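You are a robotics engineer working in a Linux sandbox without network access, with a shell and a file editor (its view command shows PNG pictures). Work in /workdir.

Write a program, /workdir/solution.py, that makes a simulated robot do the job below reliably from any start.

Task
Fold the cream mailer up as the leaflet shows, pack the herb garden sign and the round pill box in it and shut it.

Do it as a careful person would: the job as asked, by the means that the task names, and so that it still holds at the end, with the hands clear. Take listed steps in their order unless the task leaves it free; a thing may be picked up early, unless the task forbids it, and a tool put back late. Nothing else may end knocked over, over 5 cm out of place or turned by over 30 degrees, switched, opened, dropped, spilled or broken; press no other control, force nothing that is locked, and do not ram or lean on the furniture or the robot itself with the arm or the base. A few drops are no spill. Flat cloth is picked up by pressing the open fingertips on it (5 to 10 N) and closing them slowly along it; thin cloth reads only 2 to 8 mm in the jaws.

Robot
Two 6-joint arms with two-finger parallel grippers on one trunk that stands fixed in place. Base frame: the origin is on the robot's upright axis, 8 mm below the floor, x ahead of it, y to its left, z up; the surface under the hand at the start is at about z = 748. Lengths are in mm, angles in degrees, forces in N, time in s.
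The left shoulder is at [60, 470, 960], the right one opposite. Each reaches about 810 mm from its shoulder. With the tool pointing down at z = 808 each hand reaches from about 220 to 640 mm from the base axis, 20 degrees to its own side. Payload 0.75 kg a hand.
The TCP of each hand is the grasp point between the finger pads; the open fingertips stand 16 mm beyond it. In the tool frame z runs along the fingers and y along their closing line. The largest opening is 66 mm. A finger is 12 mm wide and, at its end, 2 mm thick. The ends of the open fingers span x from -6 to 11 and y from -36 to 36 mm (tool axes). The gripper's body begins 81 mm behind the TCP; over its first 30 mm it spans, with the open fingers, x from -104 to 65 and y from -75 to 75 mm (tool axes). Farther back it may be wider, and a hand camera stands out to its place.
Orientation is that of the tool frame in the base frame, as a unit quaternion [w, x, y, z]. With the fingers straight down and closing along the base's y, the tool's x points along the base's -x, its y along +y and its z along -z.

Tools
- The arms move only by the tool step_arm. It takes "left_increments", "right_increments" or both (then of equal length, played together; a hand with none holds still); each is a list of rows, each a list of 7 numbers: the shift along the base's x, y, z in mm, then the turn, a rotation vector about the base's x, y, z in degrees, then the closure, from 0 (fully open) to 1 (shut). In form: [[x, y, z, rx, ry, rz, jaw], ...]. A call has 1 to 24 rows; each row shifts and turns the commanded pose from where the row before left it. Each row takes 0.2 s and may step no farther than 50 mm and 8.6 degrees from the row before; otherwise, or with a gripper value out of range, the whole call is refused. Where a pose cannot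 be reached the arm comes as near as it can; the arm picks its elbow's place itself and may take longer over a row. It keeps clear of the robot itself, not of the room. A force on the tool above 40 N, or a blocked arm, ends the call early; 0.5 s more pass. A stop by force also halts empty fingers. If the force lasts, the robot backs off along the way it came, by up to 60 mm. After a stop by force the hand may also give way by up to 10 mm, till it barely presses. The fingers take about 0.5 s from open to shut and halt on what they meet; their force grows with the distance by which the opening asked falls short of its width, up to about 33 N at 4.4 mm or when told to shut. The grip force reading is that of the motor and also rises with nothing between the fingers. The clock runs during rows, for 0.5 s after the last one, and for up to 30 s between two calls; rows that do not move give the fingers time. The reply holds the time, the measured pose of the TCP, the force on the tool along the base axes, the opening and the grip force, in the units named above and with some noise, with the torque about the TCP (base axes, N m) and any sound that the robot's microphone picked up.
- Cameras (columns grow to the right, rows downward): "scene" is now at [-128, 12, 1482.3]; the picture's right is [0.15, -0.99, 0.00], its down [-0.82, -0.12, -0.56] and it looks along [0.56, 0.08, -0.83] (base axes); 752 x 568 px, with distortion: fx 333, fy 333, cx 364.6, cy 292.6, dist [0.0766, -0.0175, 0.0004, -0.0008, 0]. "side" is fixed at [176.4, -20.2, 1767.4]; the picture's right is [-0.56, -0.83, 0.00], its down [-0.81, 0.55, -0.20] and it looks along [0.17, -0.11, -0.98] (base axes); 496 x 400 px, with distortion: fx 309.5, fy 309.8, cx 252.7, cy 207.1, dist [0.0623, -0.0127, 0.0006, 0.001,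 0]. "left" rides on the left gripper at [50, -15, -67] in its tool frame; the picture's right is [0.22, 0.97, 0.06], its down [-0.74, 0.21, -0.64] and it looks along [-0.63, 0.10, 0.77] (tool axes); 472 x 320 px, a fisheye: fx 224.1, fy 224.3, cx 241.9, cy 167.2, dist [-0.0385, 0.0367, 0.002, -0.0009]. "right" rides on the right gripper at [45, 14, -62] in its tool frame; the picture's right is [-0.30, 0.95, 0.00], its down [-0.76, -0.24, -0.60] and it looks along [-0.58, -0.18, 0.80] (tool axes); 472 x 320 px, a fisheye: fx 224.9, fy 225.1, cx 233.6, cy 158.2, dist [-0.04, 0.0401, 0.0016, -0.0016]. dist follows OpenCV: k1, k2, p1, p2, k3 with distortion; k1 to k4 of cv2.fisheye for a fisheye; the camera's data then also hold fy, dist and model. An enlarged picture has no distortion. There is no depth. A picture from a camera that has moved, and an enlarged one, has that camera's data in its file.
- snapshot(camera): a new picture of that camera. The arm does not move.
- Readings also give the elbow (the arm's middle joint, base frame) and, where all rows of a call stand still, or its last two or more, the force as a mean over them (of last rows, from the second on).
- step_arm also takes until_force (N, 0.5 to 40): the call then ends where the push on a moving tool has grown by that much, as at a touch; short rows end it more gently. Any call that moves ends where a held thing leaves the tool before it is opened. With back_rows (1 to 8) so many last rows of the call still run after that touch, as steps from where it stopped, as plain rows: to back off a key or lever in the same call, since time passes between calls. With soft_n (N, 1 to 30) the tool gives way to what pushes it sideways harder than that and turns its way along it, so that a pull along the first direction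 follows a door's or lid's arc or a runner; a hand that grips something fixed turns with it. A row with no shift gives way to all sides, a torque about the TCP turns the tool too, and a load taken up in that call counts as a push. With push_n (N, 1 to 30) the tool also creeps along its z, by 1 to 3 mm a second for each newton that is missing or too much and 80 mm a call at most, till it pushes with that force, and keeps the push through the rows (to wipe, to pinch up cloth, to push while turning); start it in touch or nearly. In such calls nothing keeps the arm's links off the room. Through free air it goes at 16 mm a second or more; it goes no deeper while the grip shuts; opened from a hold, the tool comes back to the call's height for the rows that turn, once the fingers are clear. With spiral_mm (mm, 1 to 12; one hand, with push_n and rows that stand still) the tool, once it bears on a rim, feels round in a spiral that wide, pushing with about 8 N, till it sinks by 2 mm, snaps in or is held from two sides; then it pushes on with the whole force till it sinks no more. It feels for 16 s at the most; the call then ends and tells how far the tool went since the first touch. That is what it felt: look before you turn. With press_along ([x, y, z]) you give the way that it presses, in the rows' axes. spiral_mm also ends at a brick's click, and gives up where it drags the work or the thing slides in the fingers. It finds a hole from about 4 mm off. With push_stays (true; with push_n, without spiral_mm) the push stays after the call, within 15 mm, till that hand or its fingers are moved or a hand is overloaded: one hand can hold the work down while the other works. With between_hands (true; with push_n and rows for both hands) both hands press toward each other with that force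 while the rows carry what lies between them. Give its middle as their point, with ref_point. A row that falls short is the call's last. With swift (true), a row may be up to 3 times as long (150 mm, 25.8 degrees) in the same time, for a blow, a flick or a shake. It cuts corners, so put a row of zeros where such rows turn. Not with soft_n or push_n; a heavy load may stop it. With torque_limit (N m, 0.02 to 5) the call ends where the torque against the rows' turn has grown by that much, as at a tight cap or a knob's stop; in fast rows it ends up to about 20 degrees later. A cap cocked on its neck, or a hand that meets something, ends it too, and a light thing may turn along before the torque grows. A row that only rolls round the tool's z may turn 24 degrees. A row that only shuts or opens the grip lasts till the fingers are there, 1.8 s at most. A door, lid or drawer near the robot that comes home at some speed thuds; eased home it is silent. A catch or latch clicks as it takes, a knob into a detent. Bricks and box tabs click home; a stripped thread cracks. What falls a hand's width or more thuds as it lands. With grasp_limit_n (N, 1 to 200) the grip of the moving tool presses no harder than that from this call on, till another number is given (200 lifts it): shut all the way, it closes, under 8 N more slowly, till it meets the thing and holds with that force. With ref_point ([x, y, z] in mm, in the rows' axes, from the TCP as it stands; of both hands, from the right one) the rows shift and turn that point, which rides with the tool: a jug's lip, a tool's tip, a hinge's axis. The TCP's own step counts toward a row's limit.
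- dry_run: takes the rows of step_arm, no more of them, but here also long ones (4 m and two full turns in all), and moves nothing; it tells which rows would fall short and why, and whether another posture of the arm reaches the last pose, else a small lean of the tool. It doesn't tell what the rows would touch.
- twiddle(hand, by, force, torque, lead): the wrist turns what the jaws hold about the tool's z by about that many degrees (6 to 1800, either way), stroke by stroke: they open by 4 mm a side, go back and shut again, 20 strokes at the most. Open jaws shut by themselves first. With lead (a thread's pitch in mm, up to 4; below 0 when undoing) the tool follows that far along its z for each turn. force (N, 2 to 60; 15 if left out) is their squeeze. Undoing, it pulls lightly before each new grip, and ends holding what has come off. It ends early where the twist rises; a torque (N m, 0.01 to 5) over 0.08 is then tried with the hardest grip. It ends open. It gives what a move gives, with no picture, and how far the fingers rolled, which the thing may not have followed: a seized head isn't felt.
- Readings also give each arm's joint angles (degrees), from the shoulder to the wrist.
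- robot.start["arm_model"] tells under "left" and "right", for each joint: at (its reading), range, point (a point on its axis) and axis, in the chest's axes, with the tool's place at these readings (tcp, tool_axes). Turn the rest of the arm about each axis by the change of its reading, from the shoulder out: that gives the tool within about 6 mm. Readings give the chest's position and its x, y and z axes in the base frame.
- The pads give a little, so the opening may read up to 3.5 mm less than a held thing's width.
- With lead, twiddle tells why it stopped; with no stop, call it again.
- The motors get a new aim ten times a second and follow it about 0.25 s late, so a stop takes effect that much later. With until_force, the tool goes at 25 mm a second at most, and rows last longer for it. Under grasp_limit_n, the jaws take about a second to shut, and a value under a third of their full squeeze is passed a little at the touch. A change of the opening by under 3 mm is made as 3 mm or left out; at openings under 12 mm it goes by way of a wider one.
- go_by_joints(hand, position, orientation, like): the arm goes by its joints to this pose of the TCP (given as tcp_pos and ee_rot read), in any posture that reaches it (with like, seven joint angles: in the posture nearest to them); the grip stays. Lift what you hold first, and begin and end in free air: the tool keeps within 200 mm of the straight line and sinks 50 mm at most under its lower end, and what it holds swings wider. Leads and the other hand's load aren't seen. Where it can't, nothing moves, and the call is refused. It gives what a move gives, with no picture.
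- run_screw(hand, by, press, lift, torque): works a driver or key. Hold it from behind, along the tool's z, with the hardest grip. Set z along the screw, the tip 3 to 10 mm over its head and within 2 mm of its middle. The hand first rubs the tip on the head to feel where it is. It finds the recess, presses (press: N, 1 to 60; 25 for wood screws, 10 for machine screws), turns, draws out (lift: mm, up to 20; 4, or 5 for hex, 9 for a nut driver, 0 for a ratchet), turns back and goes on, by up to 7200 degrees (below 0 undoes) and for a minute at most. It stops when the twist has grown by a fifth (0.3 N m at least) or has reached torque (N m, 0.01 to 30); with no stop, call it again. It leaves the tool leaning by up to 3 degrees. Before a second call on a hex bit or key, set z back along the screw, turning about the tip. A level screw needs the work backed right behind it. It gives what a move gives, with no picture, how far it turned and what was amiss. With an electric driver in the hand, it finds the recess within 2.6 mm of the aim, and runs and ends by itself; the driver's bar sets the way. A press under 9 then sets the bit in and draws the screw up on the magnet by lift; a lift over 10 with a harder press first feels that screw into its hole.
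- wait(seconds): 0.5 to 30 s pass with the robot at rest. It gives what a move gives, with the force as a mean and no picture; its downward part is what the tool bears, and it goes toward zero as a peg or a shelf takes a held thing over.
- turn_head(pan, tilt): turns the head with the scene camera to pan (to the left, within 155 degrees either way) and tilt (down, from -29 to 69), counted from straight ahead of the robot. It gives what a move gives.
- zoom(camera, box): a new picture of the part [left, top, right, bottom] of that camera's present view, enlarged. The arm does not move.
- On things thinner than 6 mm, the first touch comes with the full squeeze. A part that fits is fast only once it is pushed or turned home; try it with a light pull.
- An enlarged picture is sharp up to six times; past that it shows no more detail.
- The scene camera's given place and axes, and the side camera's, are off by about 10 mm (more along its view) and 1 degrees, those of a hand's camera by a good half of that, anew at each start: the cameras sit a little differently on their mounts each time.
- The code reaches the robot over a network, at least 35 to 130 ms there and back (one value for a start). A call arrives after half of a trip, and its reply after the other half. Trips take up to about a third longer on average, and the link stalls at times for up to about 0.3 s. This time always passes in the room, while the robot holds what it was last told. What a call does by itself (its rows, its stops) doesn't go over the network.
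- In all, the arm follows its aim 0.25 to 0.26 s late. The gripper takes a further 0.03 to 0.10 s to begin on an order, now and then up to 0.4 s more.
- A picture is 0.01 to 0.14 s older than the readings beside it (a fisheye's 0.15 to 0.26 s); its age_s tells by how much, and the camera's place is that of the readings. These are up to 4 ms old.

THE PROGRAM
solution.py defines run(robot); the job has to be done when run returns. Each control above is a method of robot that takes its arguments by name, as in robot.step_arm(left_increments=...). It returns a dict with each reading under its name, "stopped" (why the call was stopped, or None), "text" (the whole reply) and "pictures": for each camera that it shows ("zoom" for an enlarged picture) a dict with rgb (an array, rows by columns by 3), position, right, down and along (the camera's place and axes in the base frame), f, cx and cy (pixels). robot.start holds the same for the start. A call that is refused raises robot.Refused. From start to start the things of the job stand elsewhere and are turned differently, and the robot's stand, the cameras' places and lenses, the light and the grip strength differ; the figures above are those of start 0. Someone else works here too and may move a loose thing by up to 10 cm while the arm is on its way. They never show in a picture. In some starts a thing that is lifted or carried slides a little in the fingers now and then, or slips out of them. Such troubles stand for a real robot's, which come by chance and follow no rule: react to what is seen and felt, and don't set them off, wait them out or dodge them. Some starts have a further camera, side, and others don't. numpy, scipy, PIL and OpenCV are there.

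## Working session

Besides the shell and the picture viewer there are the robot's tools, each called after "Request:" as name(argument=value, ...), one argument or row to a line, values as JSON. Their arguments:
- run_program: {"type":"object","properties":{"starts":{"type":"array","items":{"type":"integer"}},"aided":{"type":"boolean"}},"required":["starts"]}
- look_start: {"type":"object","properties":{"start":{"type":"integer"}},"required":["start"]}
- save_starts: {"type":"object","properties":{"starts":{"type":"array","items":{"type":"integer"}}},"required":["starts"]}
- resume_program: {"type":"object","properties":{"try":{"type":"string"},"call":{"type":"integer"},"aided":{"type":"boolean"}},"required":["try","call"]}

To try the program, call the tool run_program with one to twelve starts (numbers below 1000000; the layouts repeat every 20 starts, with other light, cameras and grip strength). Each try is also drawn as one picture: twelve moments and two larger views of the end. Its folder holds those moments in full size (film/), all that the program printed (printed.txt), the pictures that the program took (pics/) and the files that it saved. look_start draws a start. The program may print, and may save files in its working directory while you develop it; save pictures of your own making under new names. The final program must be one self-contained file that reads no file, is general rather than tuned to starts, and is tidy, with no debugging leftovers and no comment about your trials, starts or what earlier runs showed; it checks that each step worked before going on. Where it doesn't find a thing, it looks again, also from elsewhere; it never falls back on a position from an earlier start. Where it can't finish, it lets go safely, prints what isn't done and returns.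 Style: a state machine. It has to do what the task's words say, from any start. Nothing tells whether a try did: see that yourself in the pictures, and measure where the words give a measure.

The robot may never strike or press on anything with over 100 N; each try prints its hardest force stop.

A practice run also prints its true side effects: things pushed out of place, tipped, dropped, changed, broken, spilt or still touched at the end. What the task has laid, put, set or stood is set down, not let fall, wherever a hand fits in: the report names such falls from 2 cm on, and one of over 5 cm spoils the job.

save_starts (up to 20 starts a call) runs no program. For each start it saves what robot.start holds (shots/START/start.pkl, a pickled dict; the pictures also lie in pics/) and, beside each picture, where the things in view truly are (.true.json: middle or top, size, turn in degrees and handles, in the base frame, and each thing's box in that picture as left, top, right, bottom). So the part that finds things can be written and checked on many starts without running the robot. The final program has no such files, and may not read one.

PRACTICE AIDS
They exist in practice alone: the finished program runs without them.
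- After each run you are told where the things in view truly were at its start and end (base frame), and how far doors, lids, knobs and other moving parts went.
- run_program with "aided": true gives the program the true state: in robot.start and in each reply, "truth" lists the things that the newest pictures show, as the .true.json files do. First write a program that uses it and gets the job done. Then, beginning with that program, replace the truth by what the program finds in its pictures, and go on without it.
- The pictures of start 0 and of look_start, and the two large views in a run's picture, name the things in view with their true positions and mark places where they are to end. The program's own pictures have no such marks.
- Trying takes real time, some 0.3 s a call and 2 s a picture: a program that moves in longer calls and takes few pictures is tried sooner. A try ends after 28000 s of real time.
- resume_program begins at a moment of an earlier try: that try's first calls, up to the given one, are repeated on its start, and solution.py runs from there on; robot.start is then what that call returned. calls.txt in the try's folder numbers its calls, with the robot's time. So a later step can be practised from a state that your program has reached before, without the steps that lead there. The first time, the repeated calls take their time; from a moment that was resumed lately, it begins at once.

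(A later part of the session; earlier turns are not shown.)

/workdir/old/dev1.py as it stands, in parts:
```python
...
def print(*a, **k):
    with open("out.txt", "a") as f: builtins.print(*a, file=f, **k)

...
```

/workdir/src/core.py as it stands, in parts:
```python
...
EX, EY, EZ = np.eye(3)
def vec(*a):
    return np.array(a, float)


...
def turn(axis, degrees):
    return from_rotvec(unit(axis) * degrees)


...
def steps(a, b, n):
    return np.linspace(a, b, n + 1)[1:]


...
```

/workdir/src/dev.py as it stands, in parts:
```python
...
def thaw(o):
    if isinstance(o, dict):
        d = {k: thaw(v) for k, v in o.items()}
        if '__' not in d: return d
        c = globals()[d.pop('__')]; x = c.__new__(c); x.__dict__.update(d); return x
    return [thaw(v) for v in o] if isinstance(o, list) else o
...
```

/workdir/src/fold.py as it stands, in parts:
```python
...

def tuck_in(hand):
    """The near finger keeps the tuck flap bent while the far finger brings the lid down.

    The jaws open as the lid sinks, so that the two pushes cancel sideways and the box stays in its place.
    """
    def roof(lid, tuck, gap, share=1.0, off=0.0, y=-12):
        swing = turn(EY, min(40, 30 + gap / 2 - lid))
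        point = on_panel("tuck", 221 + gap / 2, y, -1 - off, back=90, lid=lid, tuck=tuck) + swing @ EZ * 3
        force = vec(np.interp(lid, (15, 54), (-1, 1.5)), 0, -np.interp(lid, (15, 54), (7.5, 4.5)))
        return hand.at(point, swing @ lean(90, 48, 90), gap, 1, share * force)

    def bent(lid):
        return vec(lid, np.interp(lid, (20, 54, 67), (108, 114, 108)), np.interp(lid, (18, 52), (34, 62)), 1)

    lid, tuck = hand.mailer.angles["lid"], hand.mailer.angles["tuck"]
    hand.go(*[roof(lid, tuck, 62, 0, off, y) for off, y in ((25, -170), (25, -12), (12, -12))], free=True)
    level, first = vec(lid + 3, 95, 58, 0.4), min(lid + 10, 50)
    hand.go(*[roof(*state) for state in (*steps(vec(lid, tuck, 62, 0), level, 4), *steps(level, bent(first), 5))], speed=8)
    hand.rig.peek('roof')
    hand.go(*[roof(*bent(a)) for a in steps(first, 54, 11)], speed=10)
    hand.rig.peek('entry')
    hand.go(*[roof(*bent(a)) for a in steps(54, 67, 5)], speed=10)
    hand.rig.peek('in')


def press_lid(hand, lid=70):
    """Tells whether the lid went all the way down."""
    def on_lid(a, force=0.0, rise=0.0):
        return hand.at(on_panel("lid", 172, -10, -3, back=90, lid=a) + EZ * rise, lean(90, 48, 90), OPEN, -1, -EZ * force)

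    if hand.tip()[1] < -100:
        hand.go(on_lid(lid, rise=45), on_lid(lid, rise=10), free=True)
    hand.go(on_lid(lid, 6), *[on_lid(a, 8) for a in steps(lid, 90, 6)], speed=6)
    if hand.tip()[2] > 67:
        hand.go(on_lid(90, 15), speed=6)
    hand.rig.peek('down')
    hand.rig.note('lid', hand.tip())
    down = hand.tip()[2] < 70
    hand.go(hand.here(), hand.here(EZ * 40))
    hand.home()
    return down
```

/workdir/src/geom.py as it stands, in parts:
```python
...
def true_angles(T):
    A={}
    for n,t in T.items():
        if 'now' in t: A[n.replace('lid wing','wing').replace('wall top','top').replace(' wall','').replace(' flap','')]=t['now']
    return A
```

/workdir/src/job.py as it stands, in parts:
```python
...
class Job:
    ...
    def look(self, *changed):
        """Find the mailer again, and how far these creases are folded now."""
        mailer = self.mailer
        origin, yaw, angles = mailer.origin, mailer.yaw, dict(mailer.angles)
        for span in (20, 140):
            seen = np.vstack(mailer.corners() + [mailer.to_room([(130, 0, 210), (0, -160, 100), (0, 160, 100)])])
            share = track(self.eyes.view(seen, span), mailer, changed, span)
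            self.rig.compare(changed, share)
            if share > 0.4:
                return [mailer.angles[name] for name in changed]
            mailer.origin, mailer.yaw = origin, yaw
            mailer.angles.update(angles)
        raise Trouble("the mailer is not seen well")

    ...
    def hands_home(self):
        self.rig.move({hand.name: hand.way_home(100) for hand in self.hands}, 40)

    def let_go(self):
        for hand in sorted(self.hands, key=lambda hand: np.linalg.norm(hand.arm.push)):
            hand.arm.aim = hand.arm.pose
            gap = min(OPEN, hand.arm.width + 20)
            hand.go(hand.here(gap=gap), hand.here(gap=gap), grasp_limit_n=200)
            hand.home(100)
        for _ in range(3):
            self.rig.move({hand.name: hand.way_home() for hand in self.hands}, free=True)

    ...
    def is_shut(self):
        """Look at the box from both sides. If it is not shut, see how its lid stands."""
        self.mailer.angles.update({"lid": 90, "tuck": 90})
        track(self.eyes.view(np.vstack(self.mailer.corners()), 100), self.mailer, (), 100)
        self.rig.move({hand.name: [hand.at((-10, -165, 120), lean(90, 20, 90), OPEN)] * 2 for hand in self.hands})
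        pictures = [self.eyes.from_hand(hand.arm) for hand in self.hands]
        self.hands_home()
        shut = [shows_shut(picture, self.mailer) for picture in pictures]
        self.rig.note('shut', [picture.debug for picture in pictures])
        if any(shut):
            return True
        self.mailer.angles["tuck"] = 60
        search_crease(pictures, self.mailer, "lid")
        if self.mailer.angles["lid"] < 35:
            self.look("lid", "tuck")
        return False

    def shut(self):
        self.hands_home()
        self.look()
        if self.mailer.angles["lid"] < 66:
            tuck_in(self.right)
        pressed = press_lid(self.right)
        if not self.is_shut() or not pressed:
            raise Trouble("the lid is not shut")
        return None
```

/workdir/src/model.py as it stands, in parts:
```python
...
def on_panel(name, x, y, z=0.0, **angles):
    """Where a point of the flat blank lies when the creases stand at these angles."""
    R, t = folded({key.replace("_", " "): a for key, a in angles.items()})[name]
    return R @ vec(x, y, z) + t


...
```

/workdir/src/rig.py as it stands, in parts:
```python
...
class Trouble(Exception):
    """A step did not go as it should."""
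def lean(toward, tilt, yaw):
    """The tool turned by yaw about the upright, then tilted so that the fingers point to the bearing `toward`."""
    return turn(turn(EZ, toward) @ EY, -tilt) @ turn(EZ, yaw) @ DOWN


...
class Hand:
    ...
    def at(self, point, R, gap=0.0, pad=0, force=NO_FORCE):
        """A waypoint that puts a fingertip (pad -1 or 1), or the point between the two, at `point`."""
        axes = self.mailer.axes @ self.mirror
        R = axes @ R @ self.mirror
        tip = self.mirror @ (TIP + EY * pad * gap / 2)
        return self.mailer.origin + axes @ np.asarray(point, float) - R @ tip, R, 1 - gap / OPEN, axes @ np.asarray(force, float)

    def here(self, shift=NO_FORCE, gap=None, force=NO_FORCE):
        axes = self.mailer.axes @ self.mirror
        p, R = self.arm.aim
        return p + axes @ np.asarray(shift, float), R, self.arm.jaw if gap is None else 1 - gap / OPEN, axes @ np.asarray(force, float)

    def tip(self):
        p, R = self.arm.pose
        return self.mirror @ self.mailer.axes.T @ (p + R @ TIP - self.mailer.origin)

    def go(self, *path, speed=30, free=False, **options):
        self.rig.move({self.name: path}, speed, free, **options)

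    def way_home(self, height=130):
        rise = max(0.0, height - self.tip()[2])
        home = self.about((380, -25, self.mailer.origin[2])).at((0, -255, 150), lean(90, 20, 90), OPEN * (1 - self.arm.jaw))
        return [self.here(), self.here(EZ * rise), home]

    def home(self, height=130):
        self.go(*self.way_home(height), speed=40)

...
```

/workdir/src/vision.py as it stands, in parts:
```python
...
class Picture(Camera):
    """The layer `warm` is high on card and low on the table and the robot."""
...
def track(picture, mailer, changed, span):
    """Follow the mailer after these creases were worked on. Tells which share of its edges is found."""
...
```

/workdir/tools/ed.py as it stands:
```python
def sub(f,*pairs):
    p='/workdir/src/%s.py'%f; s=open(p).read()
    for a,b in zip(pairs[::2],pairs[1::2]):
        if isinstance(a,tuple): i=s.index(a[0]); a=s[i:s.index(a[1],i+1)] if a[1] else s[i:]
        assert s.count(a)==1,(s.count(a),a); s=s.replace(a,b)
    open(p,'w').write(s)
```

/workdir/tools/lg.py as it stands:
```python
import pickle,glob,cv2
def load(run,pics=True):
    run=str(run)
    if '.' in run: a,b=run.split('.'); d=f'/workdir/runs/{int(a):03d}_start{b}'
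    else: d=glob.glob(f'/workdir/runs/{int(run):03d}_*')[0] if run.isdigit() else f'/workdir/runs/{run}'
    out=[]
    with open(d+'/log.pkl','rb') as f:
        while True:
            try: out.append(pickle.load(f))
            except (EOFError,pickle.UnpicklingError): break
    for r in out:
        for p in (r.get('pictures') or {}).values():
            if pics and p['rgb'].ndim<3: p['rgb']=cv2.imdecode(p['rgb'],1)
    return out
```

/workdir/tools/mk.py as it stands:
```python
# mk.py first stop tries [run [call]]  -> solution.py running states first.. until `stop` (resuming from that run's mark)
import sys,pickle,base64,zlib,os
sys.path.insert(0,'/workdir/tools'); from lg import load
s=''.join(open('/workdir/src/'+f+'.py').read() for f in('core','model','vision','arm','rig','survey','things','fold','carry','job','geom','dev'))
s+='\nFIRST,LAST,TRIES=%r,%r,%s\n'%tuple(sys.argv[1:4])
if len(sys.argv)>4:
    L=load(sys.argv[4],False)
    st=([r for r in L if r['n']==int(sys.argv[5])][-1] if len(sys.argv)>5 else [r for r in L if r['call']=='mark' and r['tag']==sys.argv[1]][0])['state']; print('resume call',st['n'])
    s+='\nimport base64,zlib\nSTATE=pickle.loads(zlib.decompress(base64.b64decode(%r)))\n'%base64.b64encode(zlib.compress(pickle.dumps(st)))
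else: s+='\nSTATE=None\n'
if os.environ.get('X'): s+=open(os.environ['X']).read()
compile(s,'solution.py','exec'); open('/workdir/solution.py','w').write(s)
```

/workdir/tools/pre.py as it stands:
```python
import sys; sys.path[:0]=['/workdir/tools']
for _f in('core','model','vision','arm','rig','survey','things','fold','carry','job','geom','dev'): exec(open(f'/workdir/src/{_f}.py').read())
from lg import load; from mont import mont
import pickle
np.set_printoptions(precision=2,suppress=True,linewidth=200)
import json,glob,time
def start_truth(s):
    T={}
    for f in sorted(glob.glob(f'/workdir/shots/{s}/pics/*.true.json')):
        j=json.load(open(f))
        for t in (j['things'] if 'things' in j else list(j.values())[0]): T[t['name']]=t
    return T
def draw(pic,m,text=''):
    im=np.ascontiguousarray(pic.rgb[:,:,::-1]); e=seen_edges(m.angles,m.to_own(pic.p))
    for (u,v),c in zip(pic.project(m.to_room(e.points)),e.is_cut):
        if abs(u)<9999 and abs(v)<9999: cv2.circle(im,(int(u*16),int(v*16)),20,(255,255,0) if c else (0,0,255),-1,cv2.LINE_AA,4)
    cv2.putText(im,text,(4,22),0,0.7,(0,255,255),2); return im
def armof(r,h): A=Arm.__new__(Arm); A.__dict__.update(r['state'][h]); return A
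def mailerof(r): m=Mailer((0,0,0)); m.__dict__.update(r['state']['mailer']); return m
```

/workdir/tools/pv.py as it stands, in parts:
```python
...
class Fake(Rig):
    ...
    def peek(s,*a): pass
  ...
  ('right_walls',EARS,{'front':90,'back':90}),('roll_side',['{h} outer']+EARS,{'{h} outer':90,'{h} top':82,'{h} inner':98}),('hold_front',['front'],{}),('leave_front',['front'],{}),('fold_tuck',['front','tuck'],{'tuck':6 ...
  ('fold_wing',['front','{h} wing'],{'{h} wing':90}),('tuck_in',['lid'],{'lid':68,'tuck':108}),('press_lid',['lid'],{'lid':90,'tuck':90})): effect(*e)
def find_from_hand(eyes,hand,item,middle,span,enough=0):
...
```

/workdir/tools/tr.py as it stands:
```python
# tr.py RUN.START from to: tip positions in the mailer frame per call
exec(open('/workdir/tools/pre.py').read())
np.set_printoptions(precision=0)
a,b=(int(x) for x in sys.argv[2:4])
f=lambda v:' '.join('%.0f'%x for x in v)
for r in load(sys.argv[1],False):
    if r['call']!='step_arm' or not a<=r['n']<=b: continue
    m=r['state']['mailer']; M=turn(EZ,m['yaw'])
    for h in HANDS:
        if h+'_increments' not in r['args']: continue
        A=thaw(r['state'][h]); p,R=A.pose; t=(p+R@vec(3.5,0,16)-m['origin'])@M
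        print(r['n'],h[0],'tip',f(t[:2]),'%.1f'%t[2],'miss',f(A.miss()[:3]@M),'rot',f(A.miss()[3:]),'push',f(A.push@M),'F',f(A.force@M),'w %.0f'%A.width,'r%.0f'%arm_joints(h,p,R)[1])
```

Request:
resume_program(
  try="runs/062_start14",
  call=416,
  aided=true,
)

```text
start 14: the program ran to its end; ended at 743 s after 81 calls; force stops 0; side effects: none; picture: runs/064_start14/film.png
truly, at the start (base frame, mm): cream mailer middle [339.0, 142.0, 734.0], turned -93.0 degrees; herb garden sign middle [334.0, -219.0, 740.0], turned -175.0 degrees; cream mailer inside top [343.0, 142.0, 735.0], turned -93.0 degrees; round pill box middle [245.0, 439.0, 741.0], turned 33.0 degrees; cream mailer left inner wall middle [348.0, 328.0, 734.0], turned to 0.0 degrees (shut 90.0, open 0.0); cream mailer left wall top middle [347.0, 295.0, 734.0], turned to 0.0 degrees (shut 90.0, open 0.0); cream mailer left outer wall middle [345.0, 261.0, 734.0], turned to -0.0 degrees (shut 90.0, open 0.0); cream mailer right inner wall middle [330.0, -43.0, 734.0], turned to 0.0 degrees (shut 90.0, open 0.0); cream mailer right wall top middle [332.0, -10.0, 734.0], turned to 0.0 degrees (shut 90.0, open 0.0); cream mailer right outer wall middle [333.0, 24.0, 734.0], turned to -0.0 degrees (shut 90.0, open 0.0); cream mailer left back ear middle [427.0, 247.0, 734.0], turned to 0.0 degrees (shut 90.0, open 0.0); cream mailer right front ear middle [251.0, 38.0, 734.0], turned to -0.0 degrees (shut 90.0, open 0.0); cream mailer left front ear middle [261.0, 255.0, 734.0], turned to -0.0 degrees (shut 90.0, open 0.0); cream mailer right back ear middle [417.0, 30.0, 734.0], turned to 0.0 degrees (shut 90.0, open 0.0); cream mailer left lid wing middle [512.0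, 234.0, 734.0], turned to 0.0 degrees (shut 90.0, open 0.0); cream mailer front wall middle [255.0, 147.0, 734.0], turned to 0.0 degrees (shut 90.0, open 0.0)
truly, at the end (base frame, mm): cream mailer middle [453.0, -27.0, 734.0], turned -84.0 degrees; herb garden sign middle [463.0, -58.0, 743.0], turned 6.0 degrees; cream mailer inside top [457.0, -27.0, 735.0], turned -84.0 degrees; round pill box middle [456.0, 8.0, 744.0], turned -141.0 degrees; cream mailer left wall top middle [445.0, 58.0, 795.0], turned to 82.6 degrees (shut 90.0, open 0.0); cream mailer left lid wing middle [443.0, 49.0, 808.0], turned to 89.9 degrees (shut 90.0, open 0.0); cream mailer right lid wing middle [458.0, -104.0, 808.0], turned to 89.9 degrees (shut 90.0, open 0.0); cream mailer right wall top middle [462.0, -112.0, 795.0], turned to 93.6 degrees (shut 90.0, open 0.0); cream mailer left outer wall middle [445.0, 61.0, 765.0], turned to 89.6 degrees (shut 90.0, open 0.0); cream mailer left front ear middle [415.0, 55.0, 763.0], turned to 89.5 degrees (shut 90.0, open 0.0); cream mailer left inner wall middle [445.0, 54.0, 766.0], turned to 96.7 degrees (shut 90.0, open 0.0); cream mailer right outer wall middle [462.0, -115.0, 765.0], turned to 89.6 degrees (shut 90.0, open 0.0); cream mailer right inner wall middle [461.0, -108.0, 765.0], turned to 85.7 degrees (shut 90.0, open 0.0); cream mailer tuck flap middle [395.0, -33.0, 851.0], turned to 47.4 degrees (shut 90.0, open 0.0); cream mailer lid middle [463.0, -26.0, 826.0], turned to 53.1 degrees (shut 90.0, open 0.0); cream mailer front wall middle [400.0, -32.0, 764.0], turned to 90.9 degrees (shut 90.0, open 0.0)
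truly, parts that move: cream mailer left inner wall turns from 90 (shut) to 0 (open) degrees: 0 at the start, 0 to 96.7 on the way, 96.7 at the end; cream mailer left wall top turns from 90 (shut) to 0 (open) degrees: 0 at the start, 0 to 82.6 on the way, 82.6 at the end; cream mailer left outer wall turns from 90 (shut) to 0 (open) degrees: -0 at the start, -0 to 89.6 on the way, 89.6 at the end; cream mailer right inner wall turns from 90 (shut) to 0 (open) degrees: 0 at the start, 0 to 85.7 on the way, 85.7 at the end; cream mailer right wall top turns from 90 (shut) to 0 (open) degrees: 0 at the start, 0 to 93.7 on the way, 93.6 at the end; cream mailer right outer wall turns from 90 (shut) to 0 (open) degrees: -0 at the start, -0 to 89.6 on the way, 89.6 at the end; cream mailer left back ear turns from 90 (shut) to 0 (open) degrees: 0 at the start, 0 to 0 on the way, 0 at the end; cream mailer right front ear turns from 90 (shut) to 0 (open) degrees: -0 at the start, -0 to -0 on the way, -0 at the end
```

```bash
cd /workdir && cut -c1-150 runs/064_start14/out.txt
```

```text
# 416 t=0 shut
   look 418 0.53 [404.  -23.5] 2 off [ 5.9 -4.7] -0.5 
   == 421 roof off [ 4.9 -4.6] -0.5 back=91 lid=18 tuck=63
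   == 423 entry off [13.8 -4.9] 0.5 lid=73
   == 425 in off [13.8 -4.9] 0.5 lid=85 tuck=60
   == 428 down off [14.8 -4.9] 0.5 lid=86 tuck=41
    . 428 lid [-34.6 -12.2  69. ]
    . 435 shut [np.float64(0.48333333333333334), np.float64(0.43333333333333335)]
TROUBLE the lid is not shut
   == 436 trouble off [ 6.5 -4.6] 0.0 lid=50 tuck=51
# 443 t=681 shut
   look 445 0.50 [412.5 -23.7] 2 off [ 6.4 -4.5] 0.1 
   == 448 roof off [23.4 -5.1] 2.1 lid=67 tuck=58
   == 450 entry off [23.4 -5.1] 2.1 lid=71
   == 452 in off [23.4 -5.1] 2.1 lid=79
   == 455 down off [23.4 -5.1] 2.1 lid=87 tuck=39
    . 455 lid [-35.4  -9.7  69.3]
    . 462 shut [np.float64(0.45), np.float64(0.43333333333333335)]
TROUBLE the lid is not shut
   == 463 trouble off [ 6.1 -4.8] 0.2 lid=52 tuck=47
# 470 t=712 shut
   look 472 0.51 [429.7 -23.6] 4 off [ 6.  -4.8] 0.2 
   == 475 roof off [23.  -4.9] 2.2 lid=68 tuck=57
   == 477 entry off [23.  -4.9] 2.2 lid=73
   == 479 in off [23.  -4.9] 2.2 lid=81
   == 482 down off [23.  -4.9] 2.2 lid=87 tuck=40
    . 482 lid [-34.  -11.1  69.2]
    . 489 shut [np.float64(0.4), np.float64(0.38333333333333336)]
TROUBLE the lid is not shut
   == 490 trouble off [ 5.7 -5.1] 0.3 lid=53 tuck=47
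GIVE UP
```

```bash
cd /workdir && python3 - <<'E'
exec(open('tools/ed.py').read())
sub('fold',('def tuck_in(hand):','def press_lid('),'''def roof(hand, lid, tuck, gap=62.0, force=0.0, off=0.0, y=-12):
    """A waypoint with the near fingertip on the tuck flap and the far one behind the lid."""
    swing = turn(EY, min(40, 29 + gap / 2 - lid))
    point = on_panel("tuck", 221 + gap / 2, y, -1 - off, back=90, lid=lid, tuck=tuck) + swing @ EZ * 3
    return hand.at(point, swing @ lean(90, 48, 90), gap, 1, force * vec(np.interp(lid, (20, 54), (-0.15, 0.35)), 0, -1))


def sinking(lid):
    """The jaws open as the lid sinks, so that the two fingers' pushes cancel sideways and the box stays in its place."""
    return vec(lid, *(np.interp(lid, (26, 54, 67), values) for values in ((110, 114, 108), (44, 62, 62), (7.5, 5, 4.5))))


def bend_tuck(hand):
    """Bend the tuck flap under and start the lid on its way. Tells how far the lid should have come."""
    lid, tuck = hand.mailer.angles["lid"], hand.mailer.angles["tuck"]
    bent = vec(min(lid + 19, 46), 112, 62, 5)
    hand.go(*[roof(hand, lid, tuck, off=off, y=y) for off, y in ((25, -170), (25, -12), (12, -12))], free=True)
    hand.go(*[roof(hand, *state) for state in steps(vec(lid, tuck, 62, 0), bent, 6)], speed=8)
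    hand.rig.peek('roof')
    hand.go(*[roof(hand, *state) for state in steps(bent, sinking(bent[0] + 2), 4)],
            *[roof(hand, *sinking(bent[0] + a)) for a in steps(2, 8, 3)], speed=8)
    return bent[0] + 8


def tuck_in(hand, lid):
    hand.go(*[roof(hand, *sinking(a)) for a in steps(lid, 54, 8)], speed=10)
    hand.rig.peek('entry')
    hand.go(*[roof(hand, *sinking(a)) for a in steps(54, 67, 5)], speed=10)
    hand.rig.peek('in')


''')
sub('job',('    def shut(self):','        pressed = '),'''    def shut(self):
        angles = self.mailer.angles
        self.hands_home()
        self.look(*(("lid", "tuck") if angles["lid"] < 35 else ()))
        if angles["lid"] < 66:
            lid = bend_tuck(self.right)
            if lid < 36 and (self.look("lid", "tuck")[0] < lid - 10 or angles["tuck"] < 80):
                raise Trouble("the lid and its tuck flap do not follow the fingers")
            tuck_in(self.right, lid)
''','''        if self.mailer.angles["lid"] < 35:
            self.look("lid", "tuck")
''','')
E
cat > tmp/s5.py <<'E'
exec(open('/workdir/tools/pre.py').read())
for run in ('59.2','59.3','59.7','59.8','59.19','62.14','64.14'):
    r=[r for r in load(run) if r.get('tag')=='roof'][0]
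    P=Picture(r['pictures']['zoom']); e=thaw(r['state']['job'])['eyes'].scene; P.p,P.R=e.p,e.R; m=mailerof(r); o=m.origin.copy()
    m.angles.update({k:90 for k in m.angles if 'ear' in k}); A=true_angles(r['state']['T'])
    print(run,'%.2f'%track(P,m,('lid','tuck'),20),m.origin-o,[(round(m.angles[k]),round(A[k])) for k in('back','lid','tuck')])
E
python3 tmp/s5.py; sed -i "s/('tuck_in',/('bend_tuck',['lid'],{'lid':27,'tuck':110}),('tuck_in',/" tools/pv.py; python3 tools/pv.py end 3 2>&1 | tail -2; python3 tools/mk.py shut end 3 62.14
```

```text
59.2 0.42 [-0.02  0.07  0.  ] [(89, 91), (27, 24), (117, 114)]
59.3 0.45 [-0.28  0.12  0.  ] [(89, 91), (25, 22), (84, 115)]
59.7 0.44 [-0.1 -0.   0. ] [(89, 91), (27, 24), (81, 113)]
59.8 0.44 [-0.04 -0.48  0.  ] [(89, 91), (26, 22), (84, 113)]
59.19 0.43 [-0.1  -0.04  0.  ] [(90, 91), (23, 20), (87, 113)]
62.14 0.43 [-0.62 -0.02  0.  ] [(89, 91), (20, 16), (93, 112)]
64.14 0.56 [-1.75 -0.4   0.  ] [(91, 91), (19, 18), (64, 63)]
   ?? fold_wing 364 | 7 r:lid(0,tip-,6)
   ?? fold_wing 364 | 7 l:lid(0,tip+,6)
resume call 416
```

```bash
cd /workdir && python3 - <<'E'
exec(open('tools/ed.py').read())
sub('job','angles["tuck"] < 80','angles["tuck"] < 74','for span in (20, 140):','for span, enough in ((20, 0.4), (140, 0.3)):','if share > 0.4:','if share > enough:')
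E
python3 tools/mk.py shut end 3 62.14
```

```text
resume call 416
```

Request:
resume_program(
  try="runs/062_start14",
  call=416,
  aided=true,
)

```text
start 14: the program ran to its end; ended at 709 s after 46 calls; force stops 0; side effects: none; picture: runs/065_start14/film.png
truly, at the start (base frame, mm): cream mailer middle [339.0, 142.0, 734.0], turned -93.0 degrees; herb garden sign middle [334.0, -219.0, 740.0], turned -175.0 degrees; cream mailer inside top [343.0, 142.0, 735.0], turned -93.0 degrees; round pill box middle [245.0, 439.0, 741.0], turned 33.0 degrees; cream mailer left inner wall middle [348.0, 328.0, 734.0], turned to 0.0 degrees (shut 90.0, open 0.0); cream mailer left wall top middle [347.0, 295.0, 734.0], turned to 0.0 degrees (shut 90.0, open 0.0); cream mailer left outer wall middle [345.0, 261.0, 734.0], turned to -0.0 degrees (shut 90.0, open 0.0); cream mailer right inner wall middle [330.0, -43.0, 734.0], turned to 0.0 degrees (shut 90.0, open 0.0); cream mailer right wall top middle [332.0, -10.0, 734.0], turned to 0.0 degrees (shut 90.0, open 0.0); cream mailer right outer wall middle [333.0, 24.0, 734.0], turned to -0.0 degrees (shut 90.0, open 0.0); cream mailer left back ear middle [427.0, 247.0, 734.0], turned to 0.0 degrees (shut 90.0, open 0.0); cream mailer right front ear middle [251.0, 38.0, 734.0], turned to -0.0 degrees (shut 90.0, open 0.0); cream mailer left front ear middle [261.0, 255.0, 734.0], turned to -0.0 degrees (shut 90.0, open 0.0); cream mailer right back ear middle [417.0, 30.0, 734.0], turned to 0.0 degrees (shut 90.0, open 0.0); cream mailer left lid wing middle [512.0, 234.0, 734.0], turned to 0.0 degrees (shut 90.0, open 0.0); cream mailer front wall middle [255.0, 147.0, 734.0],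 turned to 0.0 degrees (shut 90.0, open 0.0)
truly, at the end (base frame, mm): cream mailer middle [351.0, -156.0, 734.0], turned -92.0 degrees; herb garden sign middle [359.0, -187.0, 743.0], turned -4.0 degrees; cream mailer inside top [355.0, -156.0, 735.0], turned -92.0 degrees; round pill box middle [360.0, -120.0, 744.0], turned -149.0 degrees; cream mailer right lid wing middle [380.0, -234.0, 848.0], turned to 89.5 degrees (shut 90.0, open 0.0); cream mailer right wall top middle [348.0, -241.0, 795.0], turned to 93.5 degrees (shut 90.0, open 0.0); cream mailer tuck flap middle [379.0, -157.0, 906.0], turned to 77.4 degrees (shut 90.0, open 0.0); cream mailer lid middle [405.0, -158.0, 847.0], turned to 0.0 degrees (shut 90.0, open 0.0); cream mailer right outer wall middle [347.0, -244.0, 765.0], turned to 89.6 degrees (shut 90.0, open 0.0); cream mailer right inner wall middle [348.0, -237.0, 765.0], turned to 85.8 degrees (shut 90.0, open 0.0); cream mailer back wall middle [405.0, -158.0, 765.0], turned to 89.8 degrees (shut 90.0, open 0.0); cream mailer front wall middle [297.0, -154.0, 764.0], turned to 90.5 degrees (shut 90.0, open 0.0); cream mailer left lid wing middle [385.0, -80.0, 848.0], turned to 89.4 degrees (shut 90.0, open 0.0); cream mailer left wall top middle [354.0, -70.0, 795.0], turned to 82.6 degrees (shut 90.0, open 0.0); cream mailer left inner wall middle [354.0, -74.0, 766.0], turned to 96.6 degrees (shut 90.0, open 0.0); cream mailer left outer wall middle [354.0, -67.0, 765.0], turned to 89.6 degrees (shut 90.0, open 0.0)
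truly, parts that move: cream mailer left inner wall turns from 90 (shut) to 0 (open) degrees: 0 at the start, 0 to 96.7 on the way, 96.6 at the end; cream mailer left wall top turns from 90 (shut) to 0 (open) degrees: 0 at the start, 0 to 82.6 on the way, 82.6 at the end; cream mailer left outer wall turns from 90 (shut) to 0 (open) degrees: -0 at the start, -0 to 89.6 on the way, 89.6 at the end; cream mailer right inner wall turns from 90 (shut) to 0 (open) degrees: 0 at the start, 0 to 85.8 on the way, 85.8 at the end; cream mailer right wall top turns from 90 (shut) to 0 (open) degrees: 0 at the start, 0 to 93.7 on the way, 93.5 at the end; cream mailer right outer wall turns from 90 (shut) to 0 (open) degrees: -0 at the start, -0 to 89.6 on the way, 89.6 at the end; cream mailer left back ear turns from 90 (shut) to 0 (open) degrees: 0 at the start, 0 to 0 on the way, 0 at the end; cream mailer right front ear turns from 90 (shut) to 0 (open) degrees: -0 at the start, -0 to -0 on the way, -0 at the end
```

```bash
cd /workdir && cut -c1-150 runs/065_start14/out.txt
```

```text
# 416 t=0 shut
   look 418 0.54 [404.  -23.5] 2 off [ 5.9 -4.6] -0.5 lid=1 tuck=61
   == 421 roof off [ 5.9 -4.6] -0.5 back=91 lid=16 tuck=112
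   look 423 0.42 [388.5 -25.2] 1 off [ 6.4 -4.8] 0.2 lid=15/12 tuck=120/130
TROUBLE the lid and its tuck flap do not follow the fingers
   == 424 trouble off [ 6.4 -4.8] 0.2 
# 431 t=670 shut
   look 433 0.13 [386.3 -24.1] -6 off [  6.6 -95.7] -0.0 lid=3/1 tuck=117/73
   look 434 0.62 [ 377.5 -115.6] -6 off [ 5.9 -3.8] -0.2 lid=2 tuck=74
   == 437 roof off [ 0.9 -4.3] -0.2 lid=13 tuck=116
   look 439 0.45 [ 355.9 -115.1] -6 off [ 6.6 -4.2] -0.6 lid=9/7 tuck=98/132
TROUBLE the lid and its tuck flap do not follow the fingers
   == 440 trouble off [ 6.6 -4.2] -0.6 
# 447 t=690 shut
   look 449 0.59 [ 359. -134.] -6 off [ 6.4 -3.4] -0.3 lid=1 tuck=78
   == 452 roof off [ 2.4 -3.8] -0.3 lid=12 tuck=120
   look 454 0.47 [ 337.5 -132.7] -6 off [ 5.9 -3.7] 0.3 lid=10/7 tuck=102/130
TROUBLE the lid and its tuck flap do not follow the fingers
   == 455 trouble off [ 5.9 -3.7] 0.3 
GIVE UP
```

```bash
cd /workdir && python3 - <<'E'
exec(open('tools/ed.py').read())
sub('fold','''force * vec(np.interp(lid, (20, 54), (-0.15, 0.35)), 0, -1))''','''force * vec(np.interp(lid, (28, 54), (-0.45, 0.3)), 0, -1))''',
('def sinking(lid):','def bend_tuck'),'''def sinking(lid):
    """For an angle of the lid: that of the tuck flap, the opening of the jaws and their push."""
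    return vec(lid, *(np.interp(lid, (26, 54, 67), values) for values in ((108, 114, 108), (54, 62, 62), (4.5, 4.5, 4.5))))


def hold_side(hand):
    """Bear down on the side wall, with the hand lying low and clear of the lid."""
    def over(z, force=0.0, y=-83.5):
        return hand.at((-25, y, z), lean(90, 62, 90), force=-EZ * force)

    hand.go(over(110, y=-120), over(79), free=True)
    hand.go(over(67), over(66, 18), speed=5)


''',
('    bent = vec(min(lid + 19','    return bent[0]'),'''    bent = min(lid + 20, 46)
    hand.go(*[roof(hand, lid, tuck, off=off, y=y) for off, y in ((25, -170), (25, -12), (12, -12))], free=True)
    hand.go(*[roof(hand, *state) for state in steps(vec(lid, tuck, 62, 0), vec(bent, 108, 62, 4.5), 6)], speed=8)
    hand.rig.peek('roof')
    hand.go(*[roof(hand, *sinking(a)) for a in steps(bent, bent + 9, 4)], speed=8)
''','    return bent[0] + 8','    return bent + 9','min(lid + 20, 46)','min(lid + 20, 44)')
sub('job','''            lid = bend_tuck(self.right)
''','''            hold_side(self.left)
            self.look()
            lid = bend_tuck(self.right)
''','''            tuck_in(self.right, lid)
''','''            tuck_in(self.right, lid)
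            self.left.go(self.left.here(), self.left.here((0, -20, 20)), *self.left.way_home()[2:])
''','''            hand.home(100)
        for _ in range(3):''','''            hand.home(max(100, hand.tip()[2] + 50))
        for _ in range(3):''')
E
python3 tools/pv.py end 3 2>&1 | tail -3; python3 tools/mk.py shut end 3 62.14
```

```text
   ?? fold_wing 364 | 7 l:lid(0,tip+,6)
   ?? hold_side 388 | 7 l:Louter(1,tip+,6) l:Ltop(0,tip+,6) l:Linner(2,tip+,6)
   ?? shut 377 | 11 l:Louter(1,tip+,3) l:Ltop(0,tip+,3) l:Linner(2,tip+,3)
resume call 416
```

Request:
resume_program(
  try="runs/062_start14",
  call=416,
  aided=true,
)

```text
start 14: the program ran to its end; ended at 681 s after 24 calls; force stops 0; side effects: none; picture: runs/066_start14/film.png
truly, at the start (base frame, mm): cream mailer middle [339.0, 142.0, 734.0], turned -93.0 degrees; herb garden sign middle [334.0, -219.0, 740.0], turned -175.0 degrees; cream mailer inside top [343.0, 142.0, 735.0], turned -93.0 degrees; round pill box middle [245.0, 439.0, 741.0], turned 33.0 degrees; cream mailer left inner wall middle [348.0, 328.0, 734.0], turned to 0.0 degrees (shut 90.0, open 0.0); cream mailer left wall top middle [347.0, 295.0, 734.0], turned to 0.0 degrees (shut 90.0, open 0.0); cream mailer left outer wall middle [345.0, 261.0, 734.0], turned to -0.0 degrees (shut 90.0, open 0.0); cream mailer right inner wall middle [330.0, -43.0, 734.0], turned to 0.0 degrees (shut 90.0, open 0.0); cream mailer right wall top middle [332.0, -10.0, 734.0], turned to 0.0 degrees (shut 90.0, open 0.0); cream mailer right outer wall middle [333.0, 24.0, 734.0], turned to -0.0 degrees (shut 90.0, open 0.0); cream mailer left back ear middle [427.0, 247.0, 734.0], turned to 0.0 degrees (shut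 90.0, open 0.0); cream mailer right front ear middle [251.0, 38.0, 734.0], turned to -0.0 degrees (shut 90.0, open 0.0); cream mailer left front ear middle [261.0, 255.0, 734.0], turned to -0.0 degrees (shut 90.0, open 0.0); cream mailer right back ear middle [417.0, 30.0, 734.0], turned to 0.0 degrees (shut 90.0, open 0.0); cream mailer left lid wing middle [512.0, 234.0, 734.0], turned to 0.0 degrees (shut 90.0, open 0.0); cream mailer front wall middle [255.0, 147.0, 734.0], turned to 0.0 degrees (shut 90.0, open 0.0)
truly, at the end (base frame, mm): cream mailer middle [399.0, -30.0, 734.0], turned -90.0 degrees; herb garden sign middle [406.0, -61.0, 743.0], turned 0.0 degrees; cream mailer inside top [403.0, -30.0, 735.0], turned -90.0 degrees; round pill box middle [406.0, 4.0, 744.0], turned -147.0 degrees; cream mailer right wall top middle [399.0, -115.0, 795.0], turned to 93.6 degrees (shut 90.0, open 0.0); cream mailer left wall top middle [399.0, 55.0, 795.0], turned to 82.6 degrees (shut 90.0, open 0.0); cream mailer right outer wall middle [399.0, -118.0, 765.0], turned to 89.6 degrees (shut 90.0, open 0.0); cream mailer left outer wall middle [399.0, 59.0, 765.0], turned to 89.6 degrees (shut 90.0, open 0.0); cream mailer right front ear middle [368.0, -115.0, 763.0], turned to 89.5 degrees (shut 90.0, open 0.0); cream mailer left front ear middle [368.0, 55.0, 763.0], turned to 89.5 degrees (shut 90.0, open 0.0); cream mailer right inner wall middle [399.0, -111.0, 765.0], turned to 85.7 degrees (shut 90.0, open 0.0); cream mailer right lid wing middle [400.0, -107.0, 770.0], turned to 89.9 degrees (shut 90.0, open 0.0); cream mailer left inner wall middle [399.0, 52.0, 766.0], turned to 96.7 degrees (shut 90.0, open 0.0); cream mailer left lid wing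 middle [400.0, 47.0, 770.0], turned to 89.9 degrees (shut 90.0, open 0.0); cream mailer lid middle [399.0, -30.0, 793.0], turned to 91.3 degrees (shut 90.0, open 0.0); cream mailer tuck flap middle [347.0, -30.0, 763.0], turned to 88.3 degrees (shut 90.0, open 0.0)
truly, parts that move: cream mailer left inner wall turns from 90 (shut) to 0 (open) degrees: 0 at the start, 0 to 96.7 on the way, 96.7 at the end; cream mailer left wall top turns from 90 (shut) to 0 (open) degrees: 0 at the start, 0 to 82.6 on the way, 82.6 at the end; cream mailer left outer wall turns from 90 (shut) to 0 (open) degrees: -0 at the start, -0 to 90.4 on the way, 89.6 at the end; cream mailer right inner wall turns from 90 (shut) to 0 (open) degrees: 0 at the start, 0 to 85.7 on the way, 85.7 at the end; cream mailer right wall top turns from 90 (shut) to 0 (open) degrees: 0 at the start, 0 to 93.7 on the way, 93.6 at the end; cream mailer right outer wall turns from 90 (shut) to 0 (open) degrees: -0 at the start, -0 to 89.6 on the way, 89.6 at the end; cream mailer left back ear turns from 90 (shut) to 0 (open) degrees: 0 at the start, 0 to 0 on the way, 0 at the end; cream mailer right front ear turns from 90 (shut) to 0 (open) degrees: -0 at the start, -0 to 89.5 on the way, 89.5 at the end
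```

```bash
cd /workdir && cut -c1-150 runs/066_start14/out.txt; python3 tools/tr.py 66.14 418 432
```

```text
# 416 t=0 shut
   look 418 0.54 [404.1 -23.5] 2 off [ 5.8 -4.6] -0.5 lid=1 tuck=61
   look 421 0.56 [404.1 -23.6] 2 off [ 5.8 -4.5] -0.6 
   == 424 roof off [ 5.8 -4.5] -0.6 back=91 lid=17 tuck=102
   look 426 0.43 [402.8 -24.6] 1 off [ 6.2 -4.5] -0.8 lid=31/28 tuck=75/110
   == 428 entry off [ 6.2 -4.5] -0.8 lid=51 tuck=113
   == 430 in off [ 6.2 -4.5] -0.8 lid=64
   == 433 down off [-3.8 -5.4] -0.8 lid=91 tuck=88
    . 433 lid [-37.8 -11.5  65.4]
    . 440 shut [np.float64(1.0), np.float64(1.0)]
# 440 t=681 done
419 l tip -26 83 78.0 miss -1 -0 -1 rot -0 0 -0 push 0 0 0 F -1 2 2 w 0 r385
420 l tip -23 83 67.1 miss 1 -1 1 rot -0 -0 1 push 0 0 -18 F -2 3 20 w 0 r388
422 r tip 57 -10 179.2 miss 1 3 2 rot 0 0 -0 push 0 0 0 F 5 4 -1 w 63 r579
423 r tip 18 -13 128.5 miss 2 -1 3 rot 0 -0 -0 push -2 -0 -4 F 6 3 4 w 64 r536
425 r tip 5 -13 122.8 miss -2 -1 -1 rot -0 0 0 push -2 -0 -4 F 5 0 4 w 54 r505
427 r tip -9 -13 95.0 miss 0 -1 2 rot 0 -0 -0 push 1 -0 -4 F 1 2 3 w 61 r446
429 r tip -15 -13 80.2 miss 3 -1 2 rot 0 0 -0 push 1 -0 -4 F 1 3 2 w 62 r415
431 l tip -19 254 147.9 miss 0 -0 -2 rot -0 -0 -0 push 0 0 0 F -0 1 -3 w 0 r382
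432 r tip -38 -12 65.4 miss -2 -2 -1 rot -0 -0 -0 push 0 0 -8 F 0 0 9 w 64 r413
```

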